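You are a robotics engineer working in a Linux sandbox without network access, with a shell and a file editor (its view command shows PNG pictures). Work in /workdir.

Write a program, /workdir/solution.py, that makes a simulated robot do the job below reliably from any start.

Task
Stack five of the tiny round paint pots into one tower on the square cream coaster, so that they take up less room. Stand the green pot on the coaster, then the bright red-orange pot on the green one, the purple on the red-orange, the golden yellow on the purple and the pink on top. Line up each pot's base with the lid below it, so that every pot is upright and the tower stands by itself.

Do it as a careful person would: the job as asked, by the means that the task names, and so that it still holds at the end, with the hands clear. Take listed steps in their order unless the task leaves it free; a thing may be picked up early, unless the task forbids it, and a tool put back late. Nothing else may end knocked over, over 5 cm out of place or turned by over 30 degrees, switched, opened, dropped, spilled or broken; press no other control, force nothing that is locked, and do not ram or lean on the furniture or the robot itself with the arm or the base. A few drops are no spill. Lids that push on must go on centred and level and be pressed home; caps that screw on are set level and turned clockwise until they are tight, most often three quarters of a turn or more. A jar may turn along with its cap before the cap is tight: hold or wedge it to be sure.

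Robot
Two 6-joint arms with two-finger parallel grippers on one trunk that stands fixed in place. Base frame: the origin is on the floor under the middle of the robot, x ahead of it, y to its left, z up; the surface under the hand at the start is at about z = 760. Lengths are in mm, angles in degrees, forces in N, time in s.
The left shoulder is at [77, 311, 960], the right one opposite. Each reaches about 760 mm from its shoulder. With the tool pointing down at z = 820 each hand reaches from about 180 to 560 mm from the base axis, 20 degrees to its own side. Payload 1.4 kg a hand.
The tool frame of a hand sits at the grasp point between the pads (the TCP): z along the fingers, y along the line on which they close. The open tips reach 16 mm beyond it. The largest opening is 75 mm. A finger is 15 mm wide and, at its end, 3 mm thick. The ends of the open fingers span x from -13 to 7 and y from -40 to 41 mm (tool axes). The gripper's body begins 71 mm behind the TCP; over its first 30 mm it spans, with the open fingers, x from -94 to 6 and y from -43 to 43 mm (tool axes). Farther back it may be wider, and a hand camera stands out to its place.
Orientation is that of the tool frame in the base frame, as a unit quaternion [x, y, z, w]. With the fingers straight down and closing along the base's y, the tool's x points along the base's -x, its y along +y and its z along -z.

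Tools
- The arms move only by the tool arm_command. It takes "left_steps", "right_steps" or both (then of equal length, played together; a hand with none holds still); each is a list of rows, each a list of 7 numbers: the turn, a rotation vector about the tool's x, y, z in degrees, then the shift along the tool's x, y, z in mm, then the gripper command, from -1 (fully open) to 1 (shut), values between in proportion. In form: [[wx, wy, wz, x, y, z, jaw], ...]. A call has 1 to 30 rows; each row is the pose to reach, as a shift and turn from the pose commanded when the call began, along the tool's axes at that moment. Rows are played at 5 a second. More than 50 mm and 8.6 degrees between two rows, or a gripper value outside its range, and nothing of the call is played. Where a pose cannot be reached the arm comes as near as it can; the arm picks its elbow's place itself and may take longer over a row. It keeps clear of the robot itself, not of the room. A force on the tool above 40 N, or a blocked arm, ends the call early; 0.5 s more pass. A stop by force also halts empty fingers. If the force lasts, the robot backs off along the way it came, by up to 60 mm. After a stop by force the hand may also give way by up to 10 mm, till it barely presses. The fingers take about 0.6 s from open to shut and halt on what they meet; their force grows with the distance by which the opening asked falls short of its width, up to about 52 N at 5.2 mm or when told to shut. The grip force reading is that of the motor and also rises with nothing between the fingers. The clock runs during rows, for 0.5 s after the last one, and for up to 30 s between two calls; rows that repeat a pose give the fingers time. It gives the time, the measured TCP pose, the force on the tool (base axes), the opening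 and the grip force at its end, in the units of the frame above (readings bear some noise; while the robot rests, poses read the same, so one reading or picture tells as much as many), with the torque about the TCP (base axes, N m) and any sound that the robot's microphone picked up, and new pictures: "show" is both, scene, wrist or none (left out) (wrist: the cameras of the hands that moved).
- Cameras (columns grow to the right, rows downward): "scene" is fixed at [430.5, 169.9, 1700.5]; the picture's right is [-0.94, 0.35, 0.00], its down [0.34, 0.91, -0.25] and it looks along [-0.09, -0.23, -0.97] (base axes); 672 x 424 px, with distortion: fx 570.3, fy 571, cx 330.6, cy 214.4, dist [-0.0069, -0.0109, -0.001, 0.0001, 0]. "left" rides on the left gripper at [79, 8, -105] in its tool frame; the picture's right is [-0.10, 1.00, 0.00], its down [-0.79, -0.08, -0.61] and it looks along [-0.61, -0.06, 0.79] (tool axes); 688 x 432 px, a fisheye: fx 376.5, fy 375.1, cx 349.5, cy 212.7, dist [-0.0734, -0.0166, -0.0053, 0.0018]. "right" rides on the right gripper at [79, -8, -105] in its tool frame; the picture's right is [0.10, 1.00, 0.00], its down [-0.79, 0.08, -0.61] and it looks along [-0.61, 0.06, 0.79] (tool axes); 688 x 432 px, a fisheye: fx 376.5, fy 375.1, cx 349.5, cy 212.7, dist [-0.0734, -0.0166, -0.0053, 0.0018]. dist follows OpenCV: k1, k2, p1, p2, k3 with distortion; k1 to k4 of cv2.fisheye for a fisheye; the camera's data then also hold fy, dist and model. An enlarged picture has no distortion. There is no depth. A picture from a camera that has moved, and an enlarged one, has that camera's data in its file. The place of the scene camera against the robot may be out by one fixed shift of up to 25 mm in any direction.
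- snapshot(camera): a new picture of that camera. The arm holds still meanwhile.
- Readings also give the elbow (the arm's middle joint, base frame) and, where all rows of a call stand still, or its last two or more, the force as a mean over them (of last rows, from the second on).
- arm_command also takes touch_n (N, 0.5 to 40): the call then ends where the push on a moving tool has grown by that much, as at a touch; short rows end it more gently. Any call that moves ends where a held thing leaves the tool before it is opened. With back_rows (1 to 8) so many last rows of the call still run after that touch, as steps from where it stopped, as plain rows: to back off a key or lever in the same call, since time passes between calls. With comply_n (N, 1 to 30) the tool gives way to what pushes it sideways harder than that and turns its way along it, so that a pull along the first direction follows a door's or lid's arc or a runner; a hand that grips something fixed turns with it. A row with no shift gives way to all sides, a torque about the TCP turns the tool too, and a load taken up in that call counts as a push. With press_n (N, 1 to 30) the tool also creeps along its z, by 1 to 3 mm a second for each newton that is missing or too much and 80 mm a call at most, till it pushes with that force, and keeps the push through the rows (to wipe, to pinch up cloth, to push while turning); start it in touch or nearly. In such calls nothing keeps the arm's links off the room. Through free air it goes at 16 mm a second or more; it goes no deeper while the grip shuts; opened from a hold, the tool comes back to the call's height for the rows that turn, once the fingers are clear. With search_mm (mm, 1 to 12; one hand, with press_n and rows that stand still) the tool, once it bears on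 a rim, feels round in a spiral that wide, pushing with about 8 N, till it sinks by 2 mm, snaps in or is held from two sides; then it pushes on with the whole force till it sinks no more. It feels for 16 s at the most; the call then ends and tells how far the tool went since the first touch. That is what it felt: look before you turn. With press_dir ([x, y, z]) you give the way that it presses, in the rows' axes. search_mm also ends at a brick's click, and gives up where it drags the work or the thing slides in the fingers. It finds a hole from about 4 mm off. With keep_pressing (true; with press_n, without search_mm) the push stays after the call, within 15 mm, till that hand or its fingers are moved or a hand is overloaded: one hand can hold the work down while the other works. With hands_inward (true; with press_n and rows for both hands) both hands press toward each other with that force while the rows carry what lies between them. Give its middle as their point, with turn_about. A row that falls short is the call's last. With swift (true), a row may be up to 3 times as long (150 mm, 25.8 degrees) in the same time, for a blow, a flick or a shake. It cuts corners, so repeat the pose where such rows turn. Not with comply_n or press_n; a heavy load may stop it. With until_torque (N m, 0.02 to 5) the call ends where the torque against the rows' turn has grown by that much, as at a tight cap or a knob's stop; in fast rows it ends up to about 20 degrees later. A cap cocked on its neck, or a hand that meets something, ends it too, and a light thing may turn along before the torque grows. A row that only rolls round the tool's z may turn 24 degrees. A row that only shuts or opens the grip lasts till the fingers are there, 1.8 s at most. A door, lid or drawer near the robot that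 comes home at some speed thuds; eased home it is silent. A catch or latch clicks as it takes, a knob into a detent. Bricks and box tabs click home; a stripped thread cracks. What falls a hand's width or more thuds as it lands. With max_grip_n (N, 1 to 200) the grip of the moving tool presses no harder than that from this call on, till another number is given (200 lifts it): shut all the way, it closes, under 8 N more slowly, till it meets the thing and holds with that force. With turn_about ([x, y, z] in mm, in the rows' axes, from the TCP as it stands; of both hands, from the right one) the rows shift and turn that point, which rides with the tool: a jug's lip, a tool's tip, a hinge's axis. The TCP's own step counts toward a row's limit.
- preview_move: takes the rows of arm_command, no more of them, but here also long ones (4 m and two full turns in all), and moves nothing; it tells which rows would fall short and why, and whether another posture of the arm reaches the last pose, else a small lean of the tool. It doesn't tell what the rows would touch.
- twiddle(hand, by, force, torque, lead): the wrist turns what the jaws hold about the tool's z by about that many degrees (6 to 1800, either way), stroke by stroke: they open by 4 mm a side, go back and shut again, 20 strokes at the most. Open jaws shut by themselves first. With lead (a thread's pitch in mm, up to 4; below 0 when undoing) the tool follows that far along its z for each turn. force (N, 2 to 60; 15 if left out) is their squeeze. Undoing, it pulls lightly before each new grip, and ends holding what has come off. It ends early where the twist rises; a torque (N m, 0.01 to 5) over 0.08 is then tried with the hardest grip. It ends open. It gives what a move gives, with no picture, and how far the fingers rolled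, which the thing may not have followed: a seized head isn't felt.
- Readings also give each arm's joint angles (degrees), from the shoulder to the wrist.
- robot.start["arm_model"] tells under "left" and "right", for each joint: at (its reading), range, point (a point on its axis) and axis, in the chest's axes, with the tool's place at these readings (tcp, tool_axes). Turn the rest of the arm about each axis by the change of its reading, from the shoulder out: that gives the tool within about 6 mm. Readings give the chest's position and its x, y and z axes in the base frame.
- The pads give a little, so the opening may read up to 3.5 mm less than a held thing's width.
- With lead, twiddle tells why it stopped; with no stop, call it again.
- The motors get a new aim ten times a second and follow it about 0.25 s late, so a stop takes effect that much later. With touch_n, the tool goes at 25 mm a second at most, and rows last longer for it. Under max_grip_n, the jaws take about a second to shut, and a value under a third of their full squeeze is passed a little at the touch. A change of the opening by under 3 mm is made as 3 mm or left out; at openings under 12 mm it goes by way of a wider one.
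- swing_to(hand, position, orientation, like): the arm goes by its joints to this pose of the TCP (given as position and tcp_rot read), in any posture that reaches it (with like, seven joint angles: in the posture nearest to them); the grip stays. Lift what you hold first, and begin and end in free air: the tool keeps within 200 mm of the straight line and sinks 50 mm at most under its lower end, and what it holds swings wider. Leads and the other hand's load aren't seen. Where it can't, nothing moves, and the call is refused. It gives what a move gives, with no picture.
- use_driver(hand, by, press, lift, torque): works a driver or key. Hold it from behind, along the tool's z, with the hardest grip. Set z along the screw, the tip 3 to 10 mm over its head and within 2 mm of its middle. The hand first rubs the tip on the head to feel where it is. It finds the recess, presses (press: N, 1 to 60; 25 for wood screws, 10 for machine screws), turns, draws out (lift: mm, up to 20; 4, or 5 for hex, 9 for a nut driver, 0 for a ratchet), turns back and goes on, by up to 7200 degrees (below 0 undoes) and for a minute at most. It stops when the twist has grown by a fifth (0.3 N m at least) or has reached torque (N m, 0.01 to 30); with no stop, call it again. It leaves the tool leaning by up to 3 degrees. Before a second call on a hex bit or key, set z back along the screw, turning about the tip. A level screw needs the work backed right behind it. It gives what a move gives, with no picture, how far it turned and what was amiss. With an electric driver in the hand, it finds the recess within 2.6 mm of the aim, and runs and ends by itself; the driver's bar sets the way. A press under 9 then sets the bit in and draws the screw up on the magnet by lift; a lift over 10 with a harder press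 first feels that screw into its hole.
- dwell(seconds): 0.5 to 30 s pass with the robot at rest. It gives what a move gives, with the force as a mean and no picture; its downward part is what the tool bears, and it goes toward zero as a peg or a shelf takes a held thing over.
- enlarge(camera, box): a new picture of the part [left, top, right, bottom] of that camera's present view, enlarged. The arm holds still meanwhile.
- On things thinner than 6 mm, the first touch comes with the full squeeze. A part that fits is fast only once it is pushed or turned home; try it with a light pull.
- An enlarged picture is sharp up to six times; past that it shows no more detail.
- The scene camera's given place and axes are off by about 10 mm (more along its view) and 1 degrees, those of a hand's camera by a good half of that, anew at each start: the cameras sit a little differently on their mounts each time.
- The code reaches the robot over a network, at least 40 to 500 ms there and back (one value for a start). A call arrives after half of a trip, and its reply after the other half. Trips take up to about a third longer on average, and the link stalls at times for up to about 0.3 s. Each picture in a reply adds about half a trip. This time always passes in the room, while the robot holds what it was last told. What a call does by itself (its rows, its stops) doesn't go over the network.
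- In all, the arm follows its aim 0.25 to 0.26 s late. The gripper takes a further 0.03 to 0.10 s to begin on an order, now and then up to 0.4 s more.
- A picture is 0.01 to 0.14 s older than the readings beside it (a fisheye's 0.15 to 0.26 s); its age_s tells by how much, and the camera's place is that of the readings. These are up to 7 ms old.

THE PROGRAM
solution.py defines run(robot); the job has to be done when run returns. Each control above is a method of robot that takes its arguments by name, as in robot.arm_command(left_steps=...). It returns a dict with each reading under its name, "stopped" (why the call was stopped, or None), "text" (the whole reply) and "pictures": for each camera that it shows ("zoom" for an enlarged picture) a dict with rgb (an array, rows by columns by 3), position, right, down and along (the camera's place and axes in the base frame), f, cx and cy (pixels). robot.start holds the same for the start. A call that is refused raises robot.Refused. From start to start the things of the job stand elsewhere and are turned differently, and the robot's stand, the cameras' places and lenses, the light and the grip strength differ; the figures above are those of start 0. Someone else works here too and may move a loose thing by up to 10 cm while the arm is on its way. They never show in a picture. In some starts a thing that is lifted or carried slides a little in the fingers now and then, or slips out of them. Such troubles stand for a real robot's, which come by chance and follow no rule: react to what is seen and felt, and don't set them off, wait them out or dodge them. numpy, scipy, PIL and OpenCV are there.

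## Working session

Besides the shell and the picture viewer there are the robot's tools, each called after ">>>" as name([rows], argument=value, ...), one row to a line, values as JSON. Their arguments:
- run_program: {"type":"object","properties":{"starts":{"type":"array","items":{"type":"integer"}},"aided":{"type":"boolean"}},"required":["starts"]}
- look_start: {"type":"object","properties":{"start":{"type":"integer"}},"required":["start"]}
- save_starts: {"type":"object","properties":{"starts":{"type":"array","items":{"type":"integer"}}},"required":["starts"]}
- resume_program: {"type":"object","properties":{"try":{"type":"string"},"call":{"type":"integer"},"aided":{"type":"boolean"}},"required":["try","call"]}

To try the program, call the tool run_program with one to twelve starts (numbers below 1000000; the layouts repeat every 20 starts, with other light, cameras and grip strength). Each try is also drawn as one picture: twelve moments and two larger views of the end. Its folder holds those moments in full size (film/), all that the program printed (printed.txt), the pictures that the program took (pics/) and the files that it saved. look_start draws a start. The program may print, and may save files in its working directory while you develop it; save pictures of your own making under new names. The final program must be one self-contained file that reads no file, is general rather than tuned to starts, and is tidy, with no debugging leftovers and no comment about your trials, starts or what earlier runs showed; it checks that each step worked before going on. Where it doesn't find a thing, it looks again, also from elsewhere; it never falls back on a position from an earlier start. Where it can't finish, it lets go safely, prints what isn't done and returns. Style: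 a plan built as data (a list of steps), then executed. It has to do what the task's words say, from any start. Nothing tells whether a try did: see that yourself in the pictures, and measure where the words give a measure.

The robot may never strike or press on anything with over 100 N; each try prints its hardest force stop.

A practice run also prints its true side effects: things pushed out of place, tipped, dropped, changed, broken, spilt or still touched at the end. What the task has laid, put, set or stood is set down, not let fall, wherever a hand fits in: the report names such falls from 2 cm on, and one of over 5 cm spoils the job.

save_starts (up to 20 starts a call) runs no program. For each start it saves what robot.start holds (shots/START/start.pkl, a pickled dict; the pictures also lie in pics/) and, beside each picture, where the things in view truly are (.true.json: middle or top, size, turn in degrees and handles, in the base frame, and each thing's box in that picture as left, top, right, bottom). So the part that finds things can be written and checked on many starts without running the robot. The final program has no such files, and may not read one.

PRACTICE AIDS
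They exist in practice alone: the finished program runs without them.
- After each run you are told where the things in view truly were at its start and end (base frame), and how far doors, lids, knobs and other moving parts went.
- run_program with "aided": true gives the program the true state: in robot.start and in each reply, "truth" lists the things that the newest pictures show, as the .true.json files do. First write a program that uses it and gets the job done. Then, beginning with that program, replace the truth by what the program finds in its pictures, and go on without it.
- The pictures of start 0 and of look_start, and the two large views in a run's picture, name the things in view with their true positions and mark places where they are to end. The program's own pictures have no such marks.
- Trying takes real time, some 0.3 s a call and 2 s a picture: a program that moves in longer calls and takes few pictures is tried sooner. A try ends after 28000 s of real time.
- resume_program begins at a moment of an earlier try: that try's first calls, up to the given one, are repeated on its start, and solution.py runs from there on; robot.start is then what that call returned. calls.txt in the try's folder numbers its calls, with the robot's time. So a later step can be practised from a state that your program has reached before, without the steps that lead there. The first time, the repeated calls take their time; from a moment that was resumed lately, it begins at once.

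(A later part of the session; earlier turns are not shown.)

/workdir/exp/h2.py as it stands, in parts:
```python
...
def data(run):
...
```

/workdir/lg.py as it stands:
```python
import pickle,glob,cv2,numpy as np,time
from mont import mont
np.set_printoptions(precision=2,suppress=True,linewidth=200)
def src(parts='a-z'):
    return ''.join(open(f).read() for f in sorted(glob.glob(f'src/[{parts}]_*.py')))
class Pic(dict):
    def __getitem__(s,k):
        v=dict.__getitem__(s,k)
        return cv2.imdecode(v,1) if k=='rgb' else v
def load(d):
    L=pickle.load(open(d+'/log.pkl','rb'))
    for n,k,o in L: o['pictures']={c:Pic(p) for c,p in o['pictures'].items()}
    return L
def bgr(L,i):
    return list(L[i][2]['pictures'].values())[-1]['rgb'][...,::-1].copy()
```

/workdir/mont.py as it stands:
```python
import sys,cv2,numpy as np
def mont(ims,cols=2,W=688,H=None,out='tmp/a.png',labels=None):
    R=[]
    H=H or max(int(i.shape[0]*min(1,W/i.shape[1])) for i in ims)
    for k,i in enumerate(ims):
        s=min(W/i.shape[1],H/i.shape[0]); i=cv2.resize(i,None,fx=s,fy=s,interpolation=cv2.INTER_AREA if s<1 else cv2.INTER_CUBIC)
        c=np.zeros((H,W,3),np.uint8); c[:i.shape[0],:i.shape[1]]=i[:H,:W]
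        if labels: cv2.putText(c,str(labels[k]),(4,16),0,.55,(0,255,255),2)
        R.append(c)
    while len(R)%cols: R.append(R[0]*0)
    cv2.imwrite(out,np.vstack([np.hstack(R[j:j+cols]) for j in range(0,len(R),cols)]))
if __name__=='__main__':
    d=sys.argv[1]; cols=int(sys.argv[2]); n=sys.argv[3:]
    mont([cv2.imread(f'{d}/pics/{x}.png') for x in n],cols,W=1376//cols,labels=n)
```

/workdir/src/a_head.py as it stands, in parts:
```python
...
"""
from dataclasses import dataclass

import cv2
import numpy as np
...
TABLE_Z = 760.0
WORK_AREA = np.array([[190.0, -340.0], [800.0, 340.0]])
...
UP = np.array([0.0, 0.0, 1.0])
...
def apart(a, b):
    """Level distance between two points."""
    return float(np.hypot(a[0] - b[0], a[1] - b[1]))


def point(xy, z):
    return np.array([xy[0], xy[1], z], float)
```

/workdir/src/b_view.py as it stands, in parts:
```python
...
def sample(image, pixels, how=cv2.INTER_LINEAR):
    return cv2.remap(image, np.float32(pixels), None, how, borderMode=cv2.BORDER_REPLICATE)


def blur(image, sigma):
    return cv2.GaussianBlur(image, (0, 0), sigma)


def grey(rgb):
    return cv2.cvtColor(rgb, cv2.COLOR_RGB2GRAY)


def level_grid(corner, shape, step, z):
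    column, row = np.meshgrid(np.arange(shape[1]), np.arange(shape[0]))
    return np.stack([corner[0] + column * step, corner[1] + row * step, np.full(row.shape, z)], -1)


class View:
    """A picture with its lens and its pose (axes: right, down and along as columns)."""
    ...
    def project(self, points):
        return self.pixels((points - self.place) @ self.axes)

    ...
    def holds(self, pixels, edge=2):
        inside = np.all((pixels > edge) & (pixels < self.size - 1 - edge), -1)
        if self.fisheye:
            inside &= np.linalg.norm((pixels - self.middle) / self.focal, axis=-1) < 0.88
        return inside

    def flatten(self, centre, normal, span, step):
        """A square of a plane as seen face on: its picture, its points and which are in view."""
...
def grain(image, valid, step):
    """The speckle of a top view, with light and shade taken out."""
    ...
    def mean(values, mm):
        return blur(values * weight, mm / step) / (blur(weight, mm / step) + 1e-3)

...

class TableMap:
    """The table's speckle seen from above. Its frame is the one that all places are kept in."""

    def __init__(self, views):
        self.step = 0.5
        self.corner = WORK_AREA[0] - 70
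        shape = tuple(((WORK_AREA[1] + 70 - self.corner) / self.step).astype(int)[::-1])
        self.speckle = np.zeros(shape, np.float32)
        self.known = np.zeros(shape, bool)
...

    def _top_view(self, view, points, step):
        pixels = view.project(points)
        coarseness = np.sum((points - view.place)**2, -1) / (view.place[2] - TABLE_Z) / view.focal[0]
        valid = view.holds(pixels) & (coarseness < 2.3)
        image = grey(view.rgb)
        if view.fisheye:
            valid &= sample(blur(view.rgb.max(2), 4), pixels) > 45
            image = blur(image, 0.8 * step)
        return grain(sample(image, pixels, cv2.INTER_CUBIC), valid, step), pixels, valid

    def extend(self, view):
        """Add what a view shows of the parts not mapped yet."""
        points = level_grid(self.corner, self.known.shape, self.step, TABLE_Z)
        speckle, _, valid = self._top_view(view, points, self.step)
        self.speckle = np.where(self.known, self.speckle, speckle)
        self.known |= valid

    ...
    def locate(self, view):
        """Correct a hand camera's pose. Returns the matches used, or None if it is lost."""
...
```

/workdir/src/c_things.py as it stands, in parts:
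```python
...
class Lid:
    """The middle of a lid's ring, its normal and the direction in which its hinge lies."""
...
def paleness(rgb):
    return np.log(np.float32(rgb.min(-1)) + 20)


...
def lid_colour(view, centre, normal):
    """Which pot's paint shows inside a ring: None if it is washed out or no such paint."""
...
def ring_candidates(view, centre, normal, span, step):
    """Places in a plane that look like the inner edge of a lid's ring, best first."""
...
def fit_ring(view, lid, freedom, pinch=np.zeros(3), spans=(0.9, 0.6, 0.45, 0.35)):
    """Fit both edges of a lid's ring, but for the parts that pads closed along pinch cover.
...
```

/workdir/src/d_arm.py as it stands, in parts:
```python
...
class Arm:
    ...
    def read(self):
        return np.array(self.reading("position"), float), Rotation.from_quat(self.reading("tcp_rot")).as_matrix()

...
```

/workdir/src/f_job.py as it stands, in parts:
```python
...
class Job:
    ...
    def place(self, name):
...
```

View /workdir/tmp/a.png

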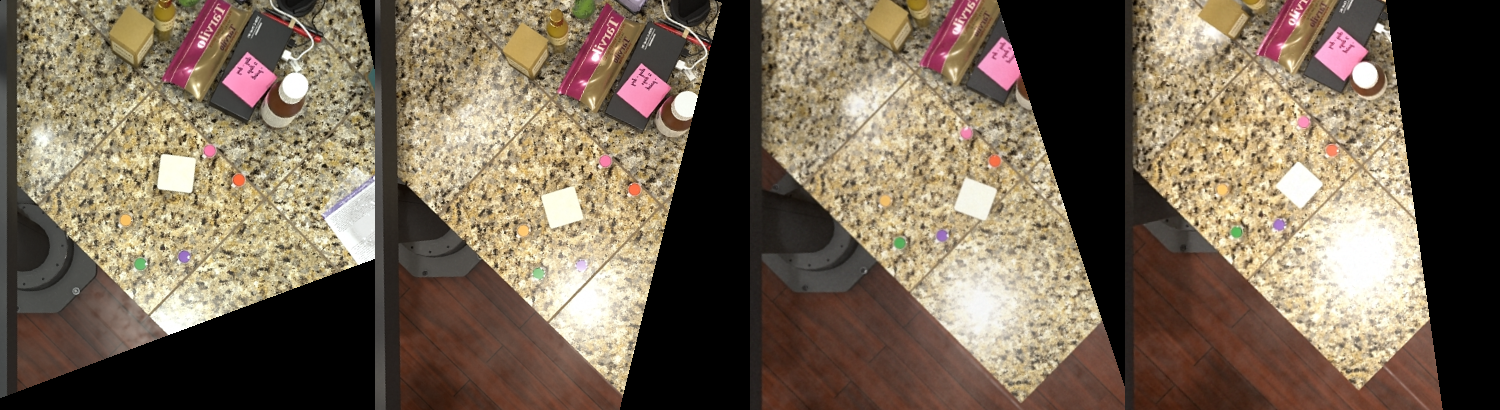

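```bash
cd /workdir && cat >> src/e_room.py <<'E'


def table_layout(views):
    """Points of open table, and points covered by other things. Bare table is speckled or glaring."""
    step = 1.5
    corner = WORK_AREA[0] - 70
    points = level_grid(corner, ((WORK_AREA[1] + 70 - corner) / step).astype(int)[::-1], step, TABLE_Z)
    middle = np.linalg.norm(points[..., :2] - WORK_AREA.mean(0), axis=-1) < 150
    seen, bare = np.zeros((2, *middle.shape), bool)
    for view in views:
        pixels = view.project(points)
        shown = view.holds(pixels, 6) & (sample(blur(view.rgb.max(2), 4), pixels) > 45 * view.fisheye)
        if np.sum(shown & middle) > 2000:
            light = np.log(np.float32(sample(view.rgb, pixels)) + 12)
            green = light[..., 1]
            speckle = cv2.medianBlur(np.uint8(np.clip(600 * blur(np.abs(green - blur(green, 3)), 1.5), 0, 255)), 11)
            tint = blur(light - green[..., None], 4)
            tint = np.linalg.norm(tint - np.median(tint[shown & middle], 0), axis=-1)
            table = (speckle > 0.4 * np.median(speckle[shown & middle])) & (tint < 0.3)
            bare |= shown & (table | (blur(light.min(-1), 3) > np.log(200)) & ~seen)
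            seen |= shown
    disc = cv2.getStructuringElement(cv2.MORPH_ELLIPSE, (23, 23))
    covered = cv2.morphologyEx(np.uint8(seen & ~bare), cv2.MORPH_OPEN, disc)
    clear = cv2.erode(np.uint8(seen) - covered, disc, iterations=3, borderValue=0) > 0
    _, patches = cv2.connectedComponents(covered)
    clutter = (covered > 0) & ~np.isin(patches, patches[:, :40])  # what reaches to the robot is the floor
    coarse = np.s_[::10, ::10]
    return points[coarse][clear[coarse]], points[coarse][clutter[coarse]]
E
cat > exp/m2.py <<'E'
import sys; sys.path.insert(0,'.')
from lg import *
def dbg(*a): pass
exec(src('a-f'))
ims=[]
for run in sys.argv[1:]:
    L=load(glob.glob('runs/'+run)[0])
    tiles=[View(o['pictures']['zoom']) for n,k,o in L[:20] if n=='enlarge' and k['camera']=='scene']
    whole=[View(o['pictures']['scene']) for n,k,o in L[:20] if n=='snapshot' and k['camera']=='scene'][0]
    tm=TableMap(tiles); hands=[]
    for n,k,o in L[:33]:
        if n=='snapshot' and k['camera']!='scene':
            v=View(o['pictures'][k['camera']])
            if tm.locate(v): hands.append(v)
    t=time.time(); clear,clutter=table_layout([whole]+hands[:6]); print(len(clear),len(clutter),time.time()-t)
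    pts=level_grid(WORK_AREA[0]-70,(410,375),2,TABLE_Z)
    top=sample(whole.rgb,whole.project(pts))*whole.holds(whole.project(pts))[...,None]
    top=np.ascontiguousarray(top[...,::-1])
    for P,c in ((clear,(0,200,0)),(clutter,(255,0,0))):
        for p in P: cv2.circle(top,tuple(int(x) for x in (p[:2]-WORK_AREA[0]+70)/2),2,c,-1)
    ims.append(top)
cv2.imwrite('tmp/a.png',np.hstack(ims))
E
python3 exp/m2.py 013_start0 013_start4 013_start6 013_start10
```

```text
1519 100 0.42603516578674316
1383 79 0.4209468364715576
1421 100 0.37665557861328125
1347 125 0.3768129348754883
```

View /workdir/tmp/a.png

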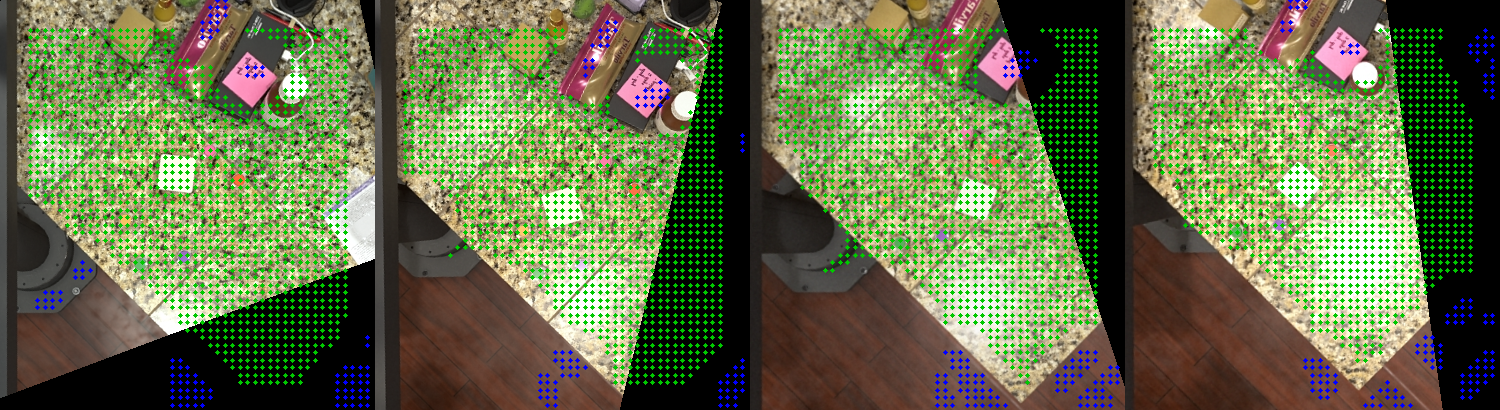

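```bash
cd /workdir && python3 - <<'E'
p='src/e_room.py'; s=open(p).read()
s=s.replace("""            bare |= shown & (table | (blur(light.min(-1), 3) > np.log(200)) & ~seen)
""","""            bare |= shown & ~seen & (table | (blur(light.min(-1), 3) > np.log(200)))
""").replace("speckle > 0.4 *","speckle > 0.5 *").replace("tint < 0.3","tint < 0.25")
s=s.replace("    covered = cv2.morphologyEx(np.uint8(seen & ~bare), cv2.MORPH_OPEN, disc)\n","    covered = np.uint8(cv2.filter2D(np.float32(seen & ~bare), -1, disc / disc.sum()) > 0.5)\n")
s=s.replace("cv2.MORPH_ELLIPSE, (23, 23))","cv2.MORPH_ELLIPSE, (29, 29))").replace("iterations=3","iterations=2")
open(p,'w').write(s)
E
python3 exp/m2.py 013_start0 013_start4 013_start6 013_start10
```

```text
1256 231 0.40816640853881836
929 354 0.4155280590057373
988 409 0.40956616401672363
1065 209 0.41686201095581055
```

View /workdir/tmp/a.png

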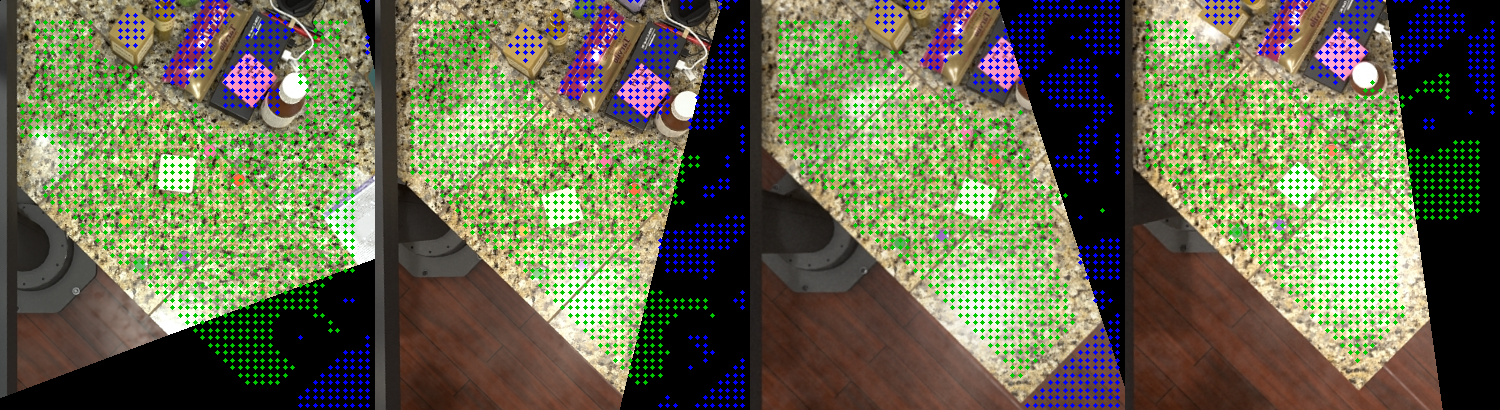

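```bash
cd /workdir && python3 - <<'E'
p='src/e_room.py'; s=open(p).read()
s=s[:s.index("def table_layout")]+'''def table_layout(views):
    """Points of open table, where two views show the same speckle, and points that things cover."""
    step = 1.5
    corner = WORK_AREA[0] - 70
    points = level_grid(corner, ((WORK_AREA[1] + 70 - corner) / step).astype(int)[::-1], step, TABLE_Z)
    tops = []
    for view in views:
        image, shown = top_view(view, points, step, 3.5)[::2]
        image = blur(image, 1)
        tops.append((image / np.sqrt(blur(image**2, 5) + 0.02), shown))
    seen = sum(np.int32(shown) for _, shown in tops) >= 2
    bare = np.max([blur(a * b, 5) for (a, _), (b, _) in combinations(tops, 2)], 0) > 0.55
    disc = cv2.getStructuringElement(cv2.MORPH_ELLIPSE, (25, 25))
    covered = cv2.morphologyEx(np.uint8(seen & ~bare), cv2.MORPH_OPEN, disc) > 0
    clear = cv2.erode(np.uint8(seen & ~covered), disc, iterations=2, borderValue=0) > 0
    clutter = points[::10, ::10][covered[::10, ::10]]
    way = clutter[:, None, :2] * np.linspace(0.3, 1, 30)[:, None]
    on_table = sample(np.uint8(clear), (way - corner) / step).any(1)  # the floor has no table before it
    return points[::10, ::10][clear[::10, ::10]], clutter[on_table]
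'''
open(p,'w').write(s)
p='src/b_view.py'; s=open(p).read()
a=s.index("    def _top_view"); b=s.index("    def extend")
s=s[:a]+s[b:]
s=s.replace("self._top_view(","top_view(")
s=s.replace('''class TableMap:''','''def top_view(view, points, step, coarsest=2.3):
    """The speckle that a view shows at a grid of table points, their pixels and which are sharp enough."""
    pixels = view.project(points)
    coarseness = np.sum((points - view.place)**2, -1) / (view.place[2] - TABLE_Z) / view.focal[0]
    valid = view.holds(pixels) & (coarseness < coarsest)
    image = grey(view.rgb)
    if view.fisheye:
        valid &= sample(blur(view.rgb.max(2), 4), pixels) > 45
        image = blur(image, 0.8 * step)
    return grain(sample(image, pixels, cv2.INTER_CUBIC), valid, step), pixels, valid


class TableMap:''')
open(p,'w').write(s)
p='src/a_head.py'; s=open(p).read()
s=s.replace("from dataclasses import dataclass\n","from dataclasses import dataclass\nfrom itertools import combinations\n")
open(p,'w').write(s)
E
python3 exp/m2.py 013_start0 013_start4 013_start6 013_start10
```

```text
1128 271 0.29566121101379395
1038 277 0.32322072982788086
1135 166 0.3189425468444824
1110 286 0.31345510482788086
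```

View /workdir/tmp/a.png

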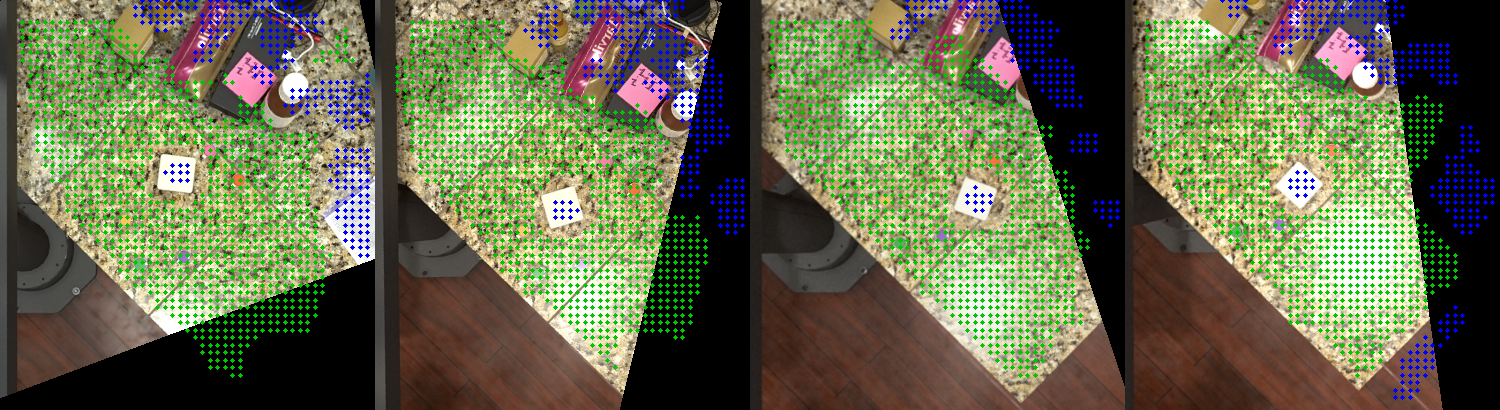

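```bash
cd /workdir && python3 - <<'E'
p='src/e_room.py'; s=open(p).read()
a=s.index("    tops = []"); b=s.index("    disc = ")
s=s[:a]+'''    tops = [top_view(view, points, step, 3.5) for view in views]
    count = sum(np.float32(shown) for _, _, shown in tops)
    signs = [np.tanh(2 * blur(speckle, 1)) * shown for speckle, _, shown in tops]
    power = blur(sum(sign**2 for sign in signs), 4) + 0.05 * count + 1e-6
    agreement = blur(sum(a * b for a, b in combinations(signs, 2)) * 2 / np.maximum(count - 1, 1), 4) / power
    seen, bare = count >= 2, agreement > 0.45
    globals()['AG']=agreement
'''+s[b:]
open(p,'w').write(s)
s=open('exp/m2.py').read()
s=s.replace("    ims.append(top)","    ims.append(np.vstack([top,cv2.applyColorMap(cv2.resize(np.uint8(np.clip(AG,0,1)*255),top.shape[1::-1]),cv2.COLORMAP_JET)]))")
open('exp/m2.py','w').write(s)
E
python3 exp/m2.py 013_start0 013_start4 013_start6 013_start10
```

```text
778 569 0.28926825523376465
660 580 0.27939915657043457
733 425 0.26009249687194824
608 598 0.26226305961608887
```

View /workdir/tmp/a.png

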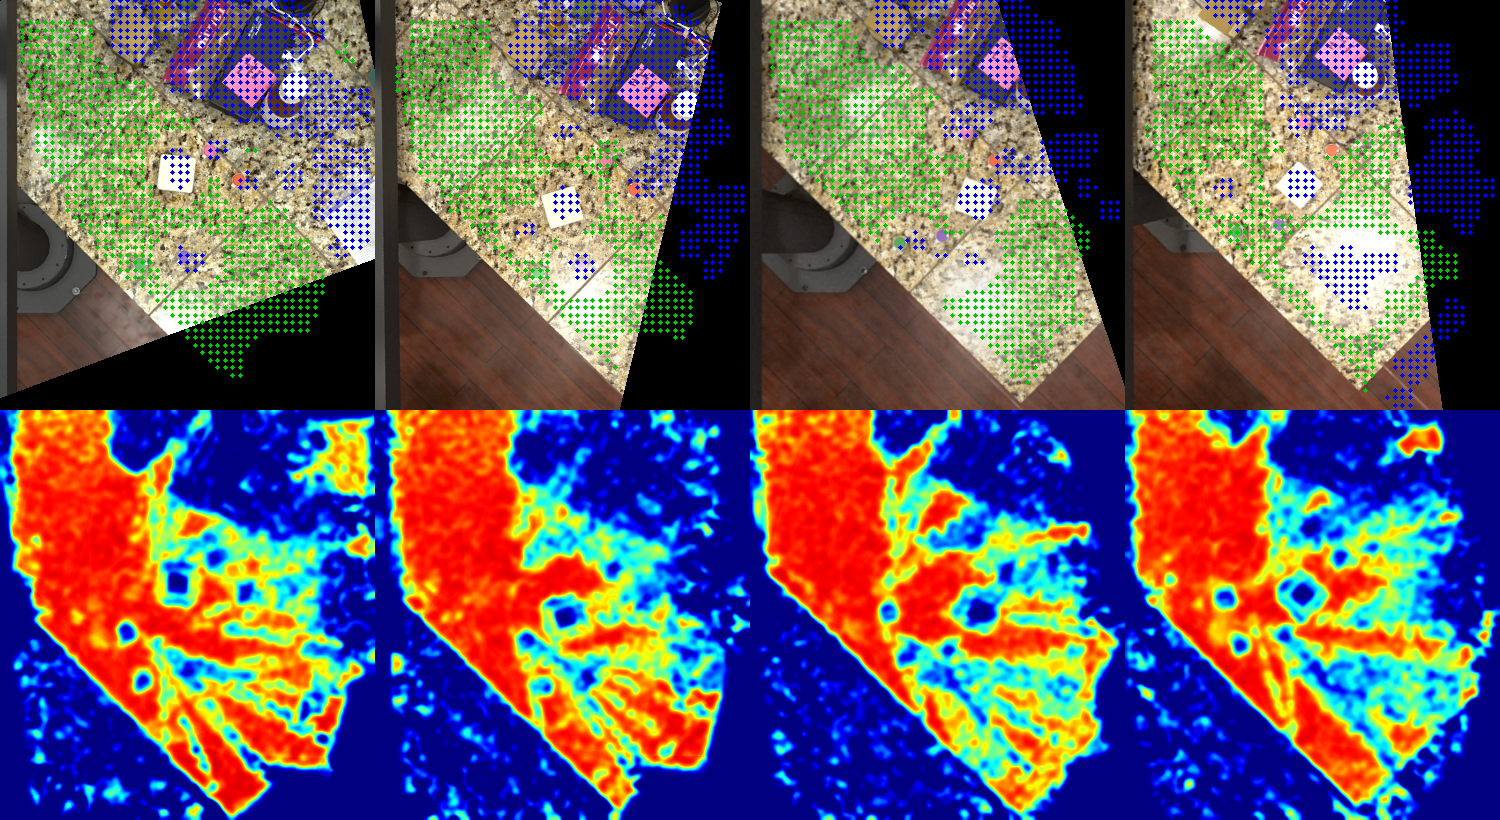

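```bash
cd /workdir && python3 - <<'E'
p='src/b_view.py'; s=open(p).read()
s=s.replace("""        valid &= sample(blur(view.rgb.max(2), 4), pixels) > 45
""","""        fingers = np.uint8(cv2.dilate(image, np.ones((5, 5))) < 0.42 * np.percentile(image, 75))
        fingers = cv2.dilate(cv2.erode(fingers, np.ones((9, 9))), np.ones((21, 21)))
        valid &= sample(fingers, pixels) == 0
""")
open(p,'w').write(s)
E
sed -i 's/agreement > 0.45/agreement > 0.38/' src/e_room.py; python3 exp/m2.py 013_start0 013_start4 013_start6 013_start10
```

```text
971 287 0.25182580947875977
885 297 0.24317550659179688
999 209 0.23579978942871094
966 218 0.24119853973388672
```

View /workdir/tmp/a.png

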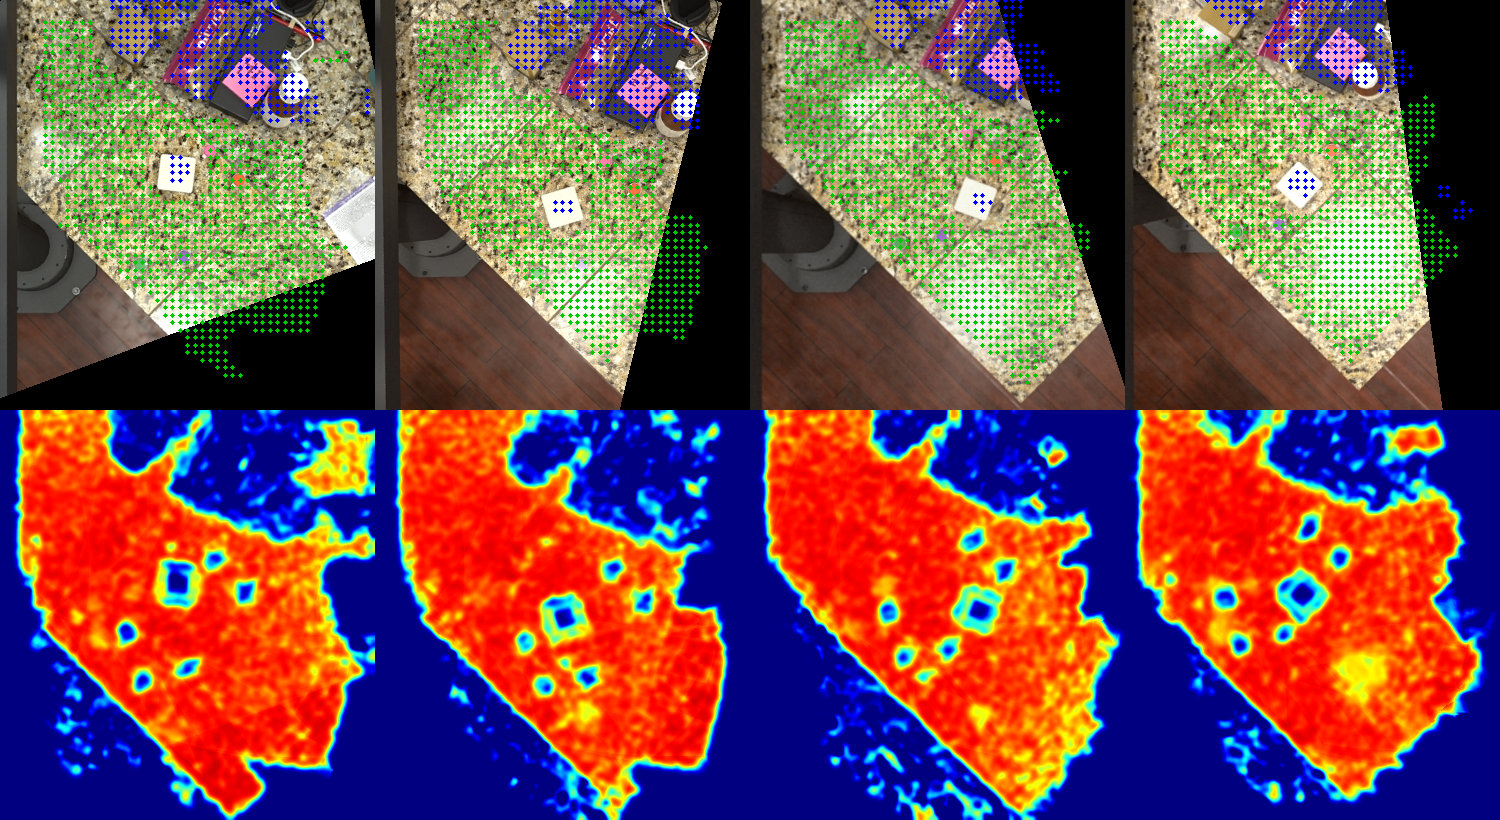

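```bash
cd /workdir && sed -i 's/top_view(view, points, step, 3.5)/top_view(view, points, step, 5)/; s/agreement > 0.38/agreement > 0.42/; /globals()/d' src/e_room.py && cat > exp/h4.py <<'E'
exec(open('exp/h2.py').read().split("if __name__")[0])
d=glob.glob('runs/013_start0')[0]
miss={}
for line in open(d+'/dbg.txt'):
    if ' lower ' in line:
        n=[float(x) for x in re.findall(r'-?\d+\.?\d*',line)]; miss[int(n[0])]=n[2:5]
L=load(d)
for grp in data('013_start0'):
    r=[]
    for i,v,lid in grp:
        if i in miss:
            side=L[i][1]['camera']; o=[x[2] for x in L[:i] if x[0]=='arm_command'][-1]
            A=Rotation.from_quat(o[side+'_tcp_rot']).as_matrix()
            c=lid.centre-20*lid.normal-np.array(miss[i])@A
            f=fit_ring(v,Lid(c,lid.normal),2,spans=(0.5,0.35,0.3))
            col=lid_colour(v,c,lid.normal)
            r.append('%.0f: '%miss[i][2]+('%.2f %.1f'%(f.quality,np.linalg.norm(f.centre-c)) if f else '-'))
    print(' | '.join(r))
E
python3 exp/h4.py
cat > exp/n1.py <<'E'
import sys; sys.path.insert(0,'.')
from lg import *
def dbg(*a): pass
exec(src('a-f'))
T=[];F=[]
for run in ('013_start0','013_start4','013_start6','013_start10'):
    L=load(glob.glob('runs/'+run)[0])
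    tiles=[View(o['pictures']['zoom']) for n,k,o in L[:20] if n=='enlarge' and k['camera']=='scene']
    tm=TableMap(tiles); hands=[]
    for n,k,o in L[:31]:
        if n=='snapshot' and k['camera']!='scene':
            v=View(o['pictures'][k['camera']])
            if tm.locate(v): hands.append(v)
    C=[]
    for v in tiles+hands:
        for score,p in ring_candidates(v,point(WORK_AREA.mean(0),779.7),UP,330,0.5)[:12]:
            name=lid_colour(v,p,UP)
            rgb,pts,_=v.flatten(p,UP,9,0.5); pale=paleness(rgb); m=np.linalg.norm(pts-p,axis=-1)<8
            rough=np.median(np.abs(blur(pale,1)-blur(pale,4))[m])
            f=fit_ring(v,Lid(p,UP),2,spans=(0.6,0.4))
            C.append((name,float(score),float(rough),f.quality if f else 0,p,v.fisheye))
    best={}
    for c in C:
        if c[0] and (c[0] not in best or c[1]>best[c[0]][1]): best[c[0]]=c
    for c in C:
        near=[n for n,b in best.items() if apart(b[4],c[4])<6]
        (T if near else F).append((run[9:],near[0] if near else '',c[0],round(c[1],2),round(c[2],3),round(float(c[3]),2),'hand' if c[5] else 'scene'))
for nm,X in (('true',T),('false',[f for f in F if f[2]])):
    for cam in ('hand','scene'):
        a=np.array([x[3:6] for x in X if x[6]==cam]); 
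        if len(a): print(nm,cam,len(a),np.percentile(a,[0,5,25,50,75,95,100],axis=0).T.round(3).tolist())
print([t for t in T if t[1]!=t[2]])
print(sorted([f for f in F if f[2]],key=lambda f:f[4])[:8])
E
python3 exp/n1.py
```

```text
11: - | 15: - | 5: - | 5: 0.12 0.5 | 3: 0.14 0.3 | 7: 0.14 0.4 | -0: 0.10 0.9
12: 0.40 0.0 | 17: 0.21 0.6 | 13: 0.33 0.5 | 5: 0.60 0.3 | -0: 0.57 0.2 | 5: 0.56 0.3 | 1: 0.57 0.5
12: 0.22 0.4 | 5: 0.61 0.5 | 1: 0.62 0.2 | -0: 0.65 0.2
13: 0.57 0.7 | 3: 0.53 0.0 | -1: 0.30 0.9 | 5: 0.55 1.0 | 2: 0.50 0.7 | -0: 0.25 0.5
12: 0.56 0.6 | 3: 0.53 0.1 | 0: 0.19 0.3 | 5: 0.52 0.3 | 5: 0.59 0.5 | 1: 0.50 0.5
true hand 64 [[0.44, 0.452, 0.56, 0.64, 0.69, 0.77, 0.82], [0.004, 0.004, 0.007, 0.011, 0.021, 0.048, 0.087], [0.0, 0.0, 0.0, 0.0, 0.11, 0.15, 0.25]]
true scene 28 [[0.43, 0.478, 0.668, 0.76, 0.82, 0.859, 0.89], [0.002, 0.002, 0.003, 0.005, 0.006, 0.008, 0.011], [0.19, 0.2, 0.25, 0.3, 0.382, 0.452, 0.47]]
false hand 228 [[0.4, 0.41, 0.43, 0.45, 0.47, 0.52, 0.56], [0.008, 0.015, 0.026, 0.046, 0.063, 0.087, 0.122], [0.0, 0.0, 0.0, 0.0, 0.0, 0.0, 0.09]]
false scene 14 [[0.4, 0.406, 0.41, 0.42, 0.438, 0.45, 0.47], [0.012, 0.012, 0.053, 0.092, 0.131, 0.156, 0.158], [0.0, 0.0, 0.018, 0.095, 0.108, 0.137, 0.15]]
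[]
[('6', '', 'yellow', 0.44, 0.008, 0.0, 'hand'), ('6', '', 'yellow', 0.51, 0.009, 0.0, 'hand'), ('4', '', 'red-orange', 0.42, 0.012, 0.0, 'scene'), ('6', '', 'yellow', 0.46, 0.012, 0.0, 'hand'), ('6', '', 'yellow', 0.44, 0.012, 0.0, 'hand'), ('10', '', 'pink', 0.4, 0.012, 0.11, 'scene'), ('0', '', 'red-orange', 0.42, 0.013, 0.0, 'hand'), ('4', '', 'yellow', 0.55, 0.013, 0.0, 'hand')]
```

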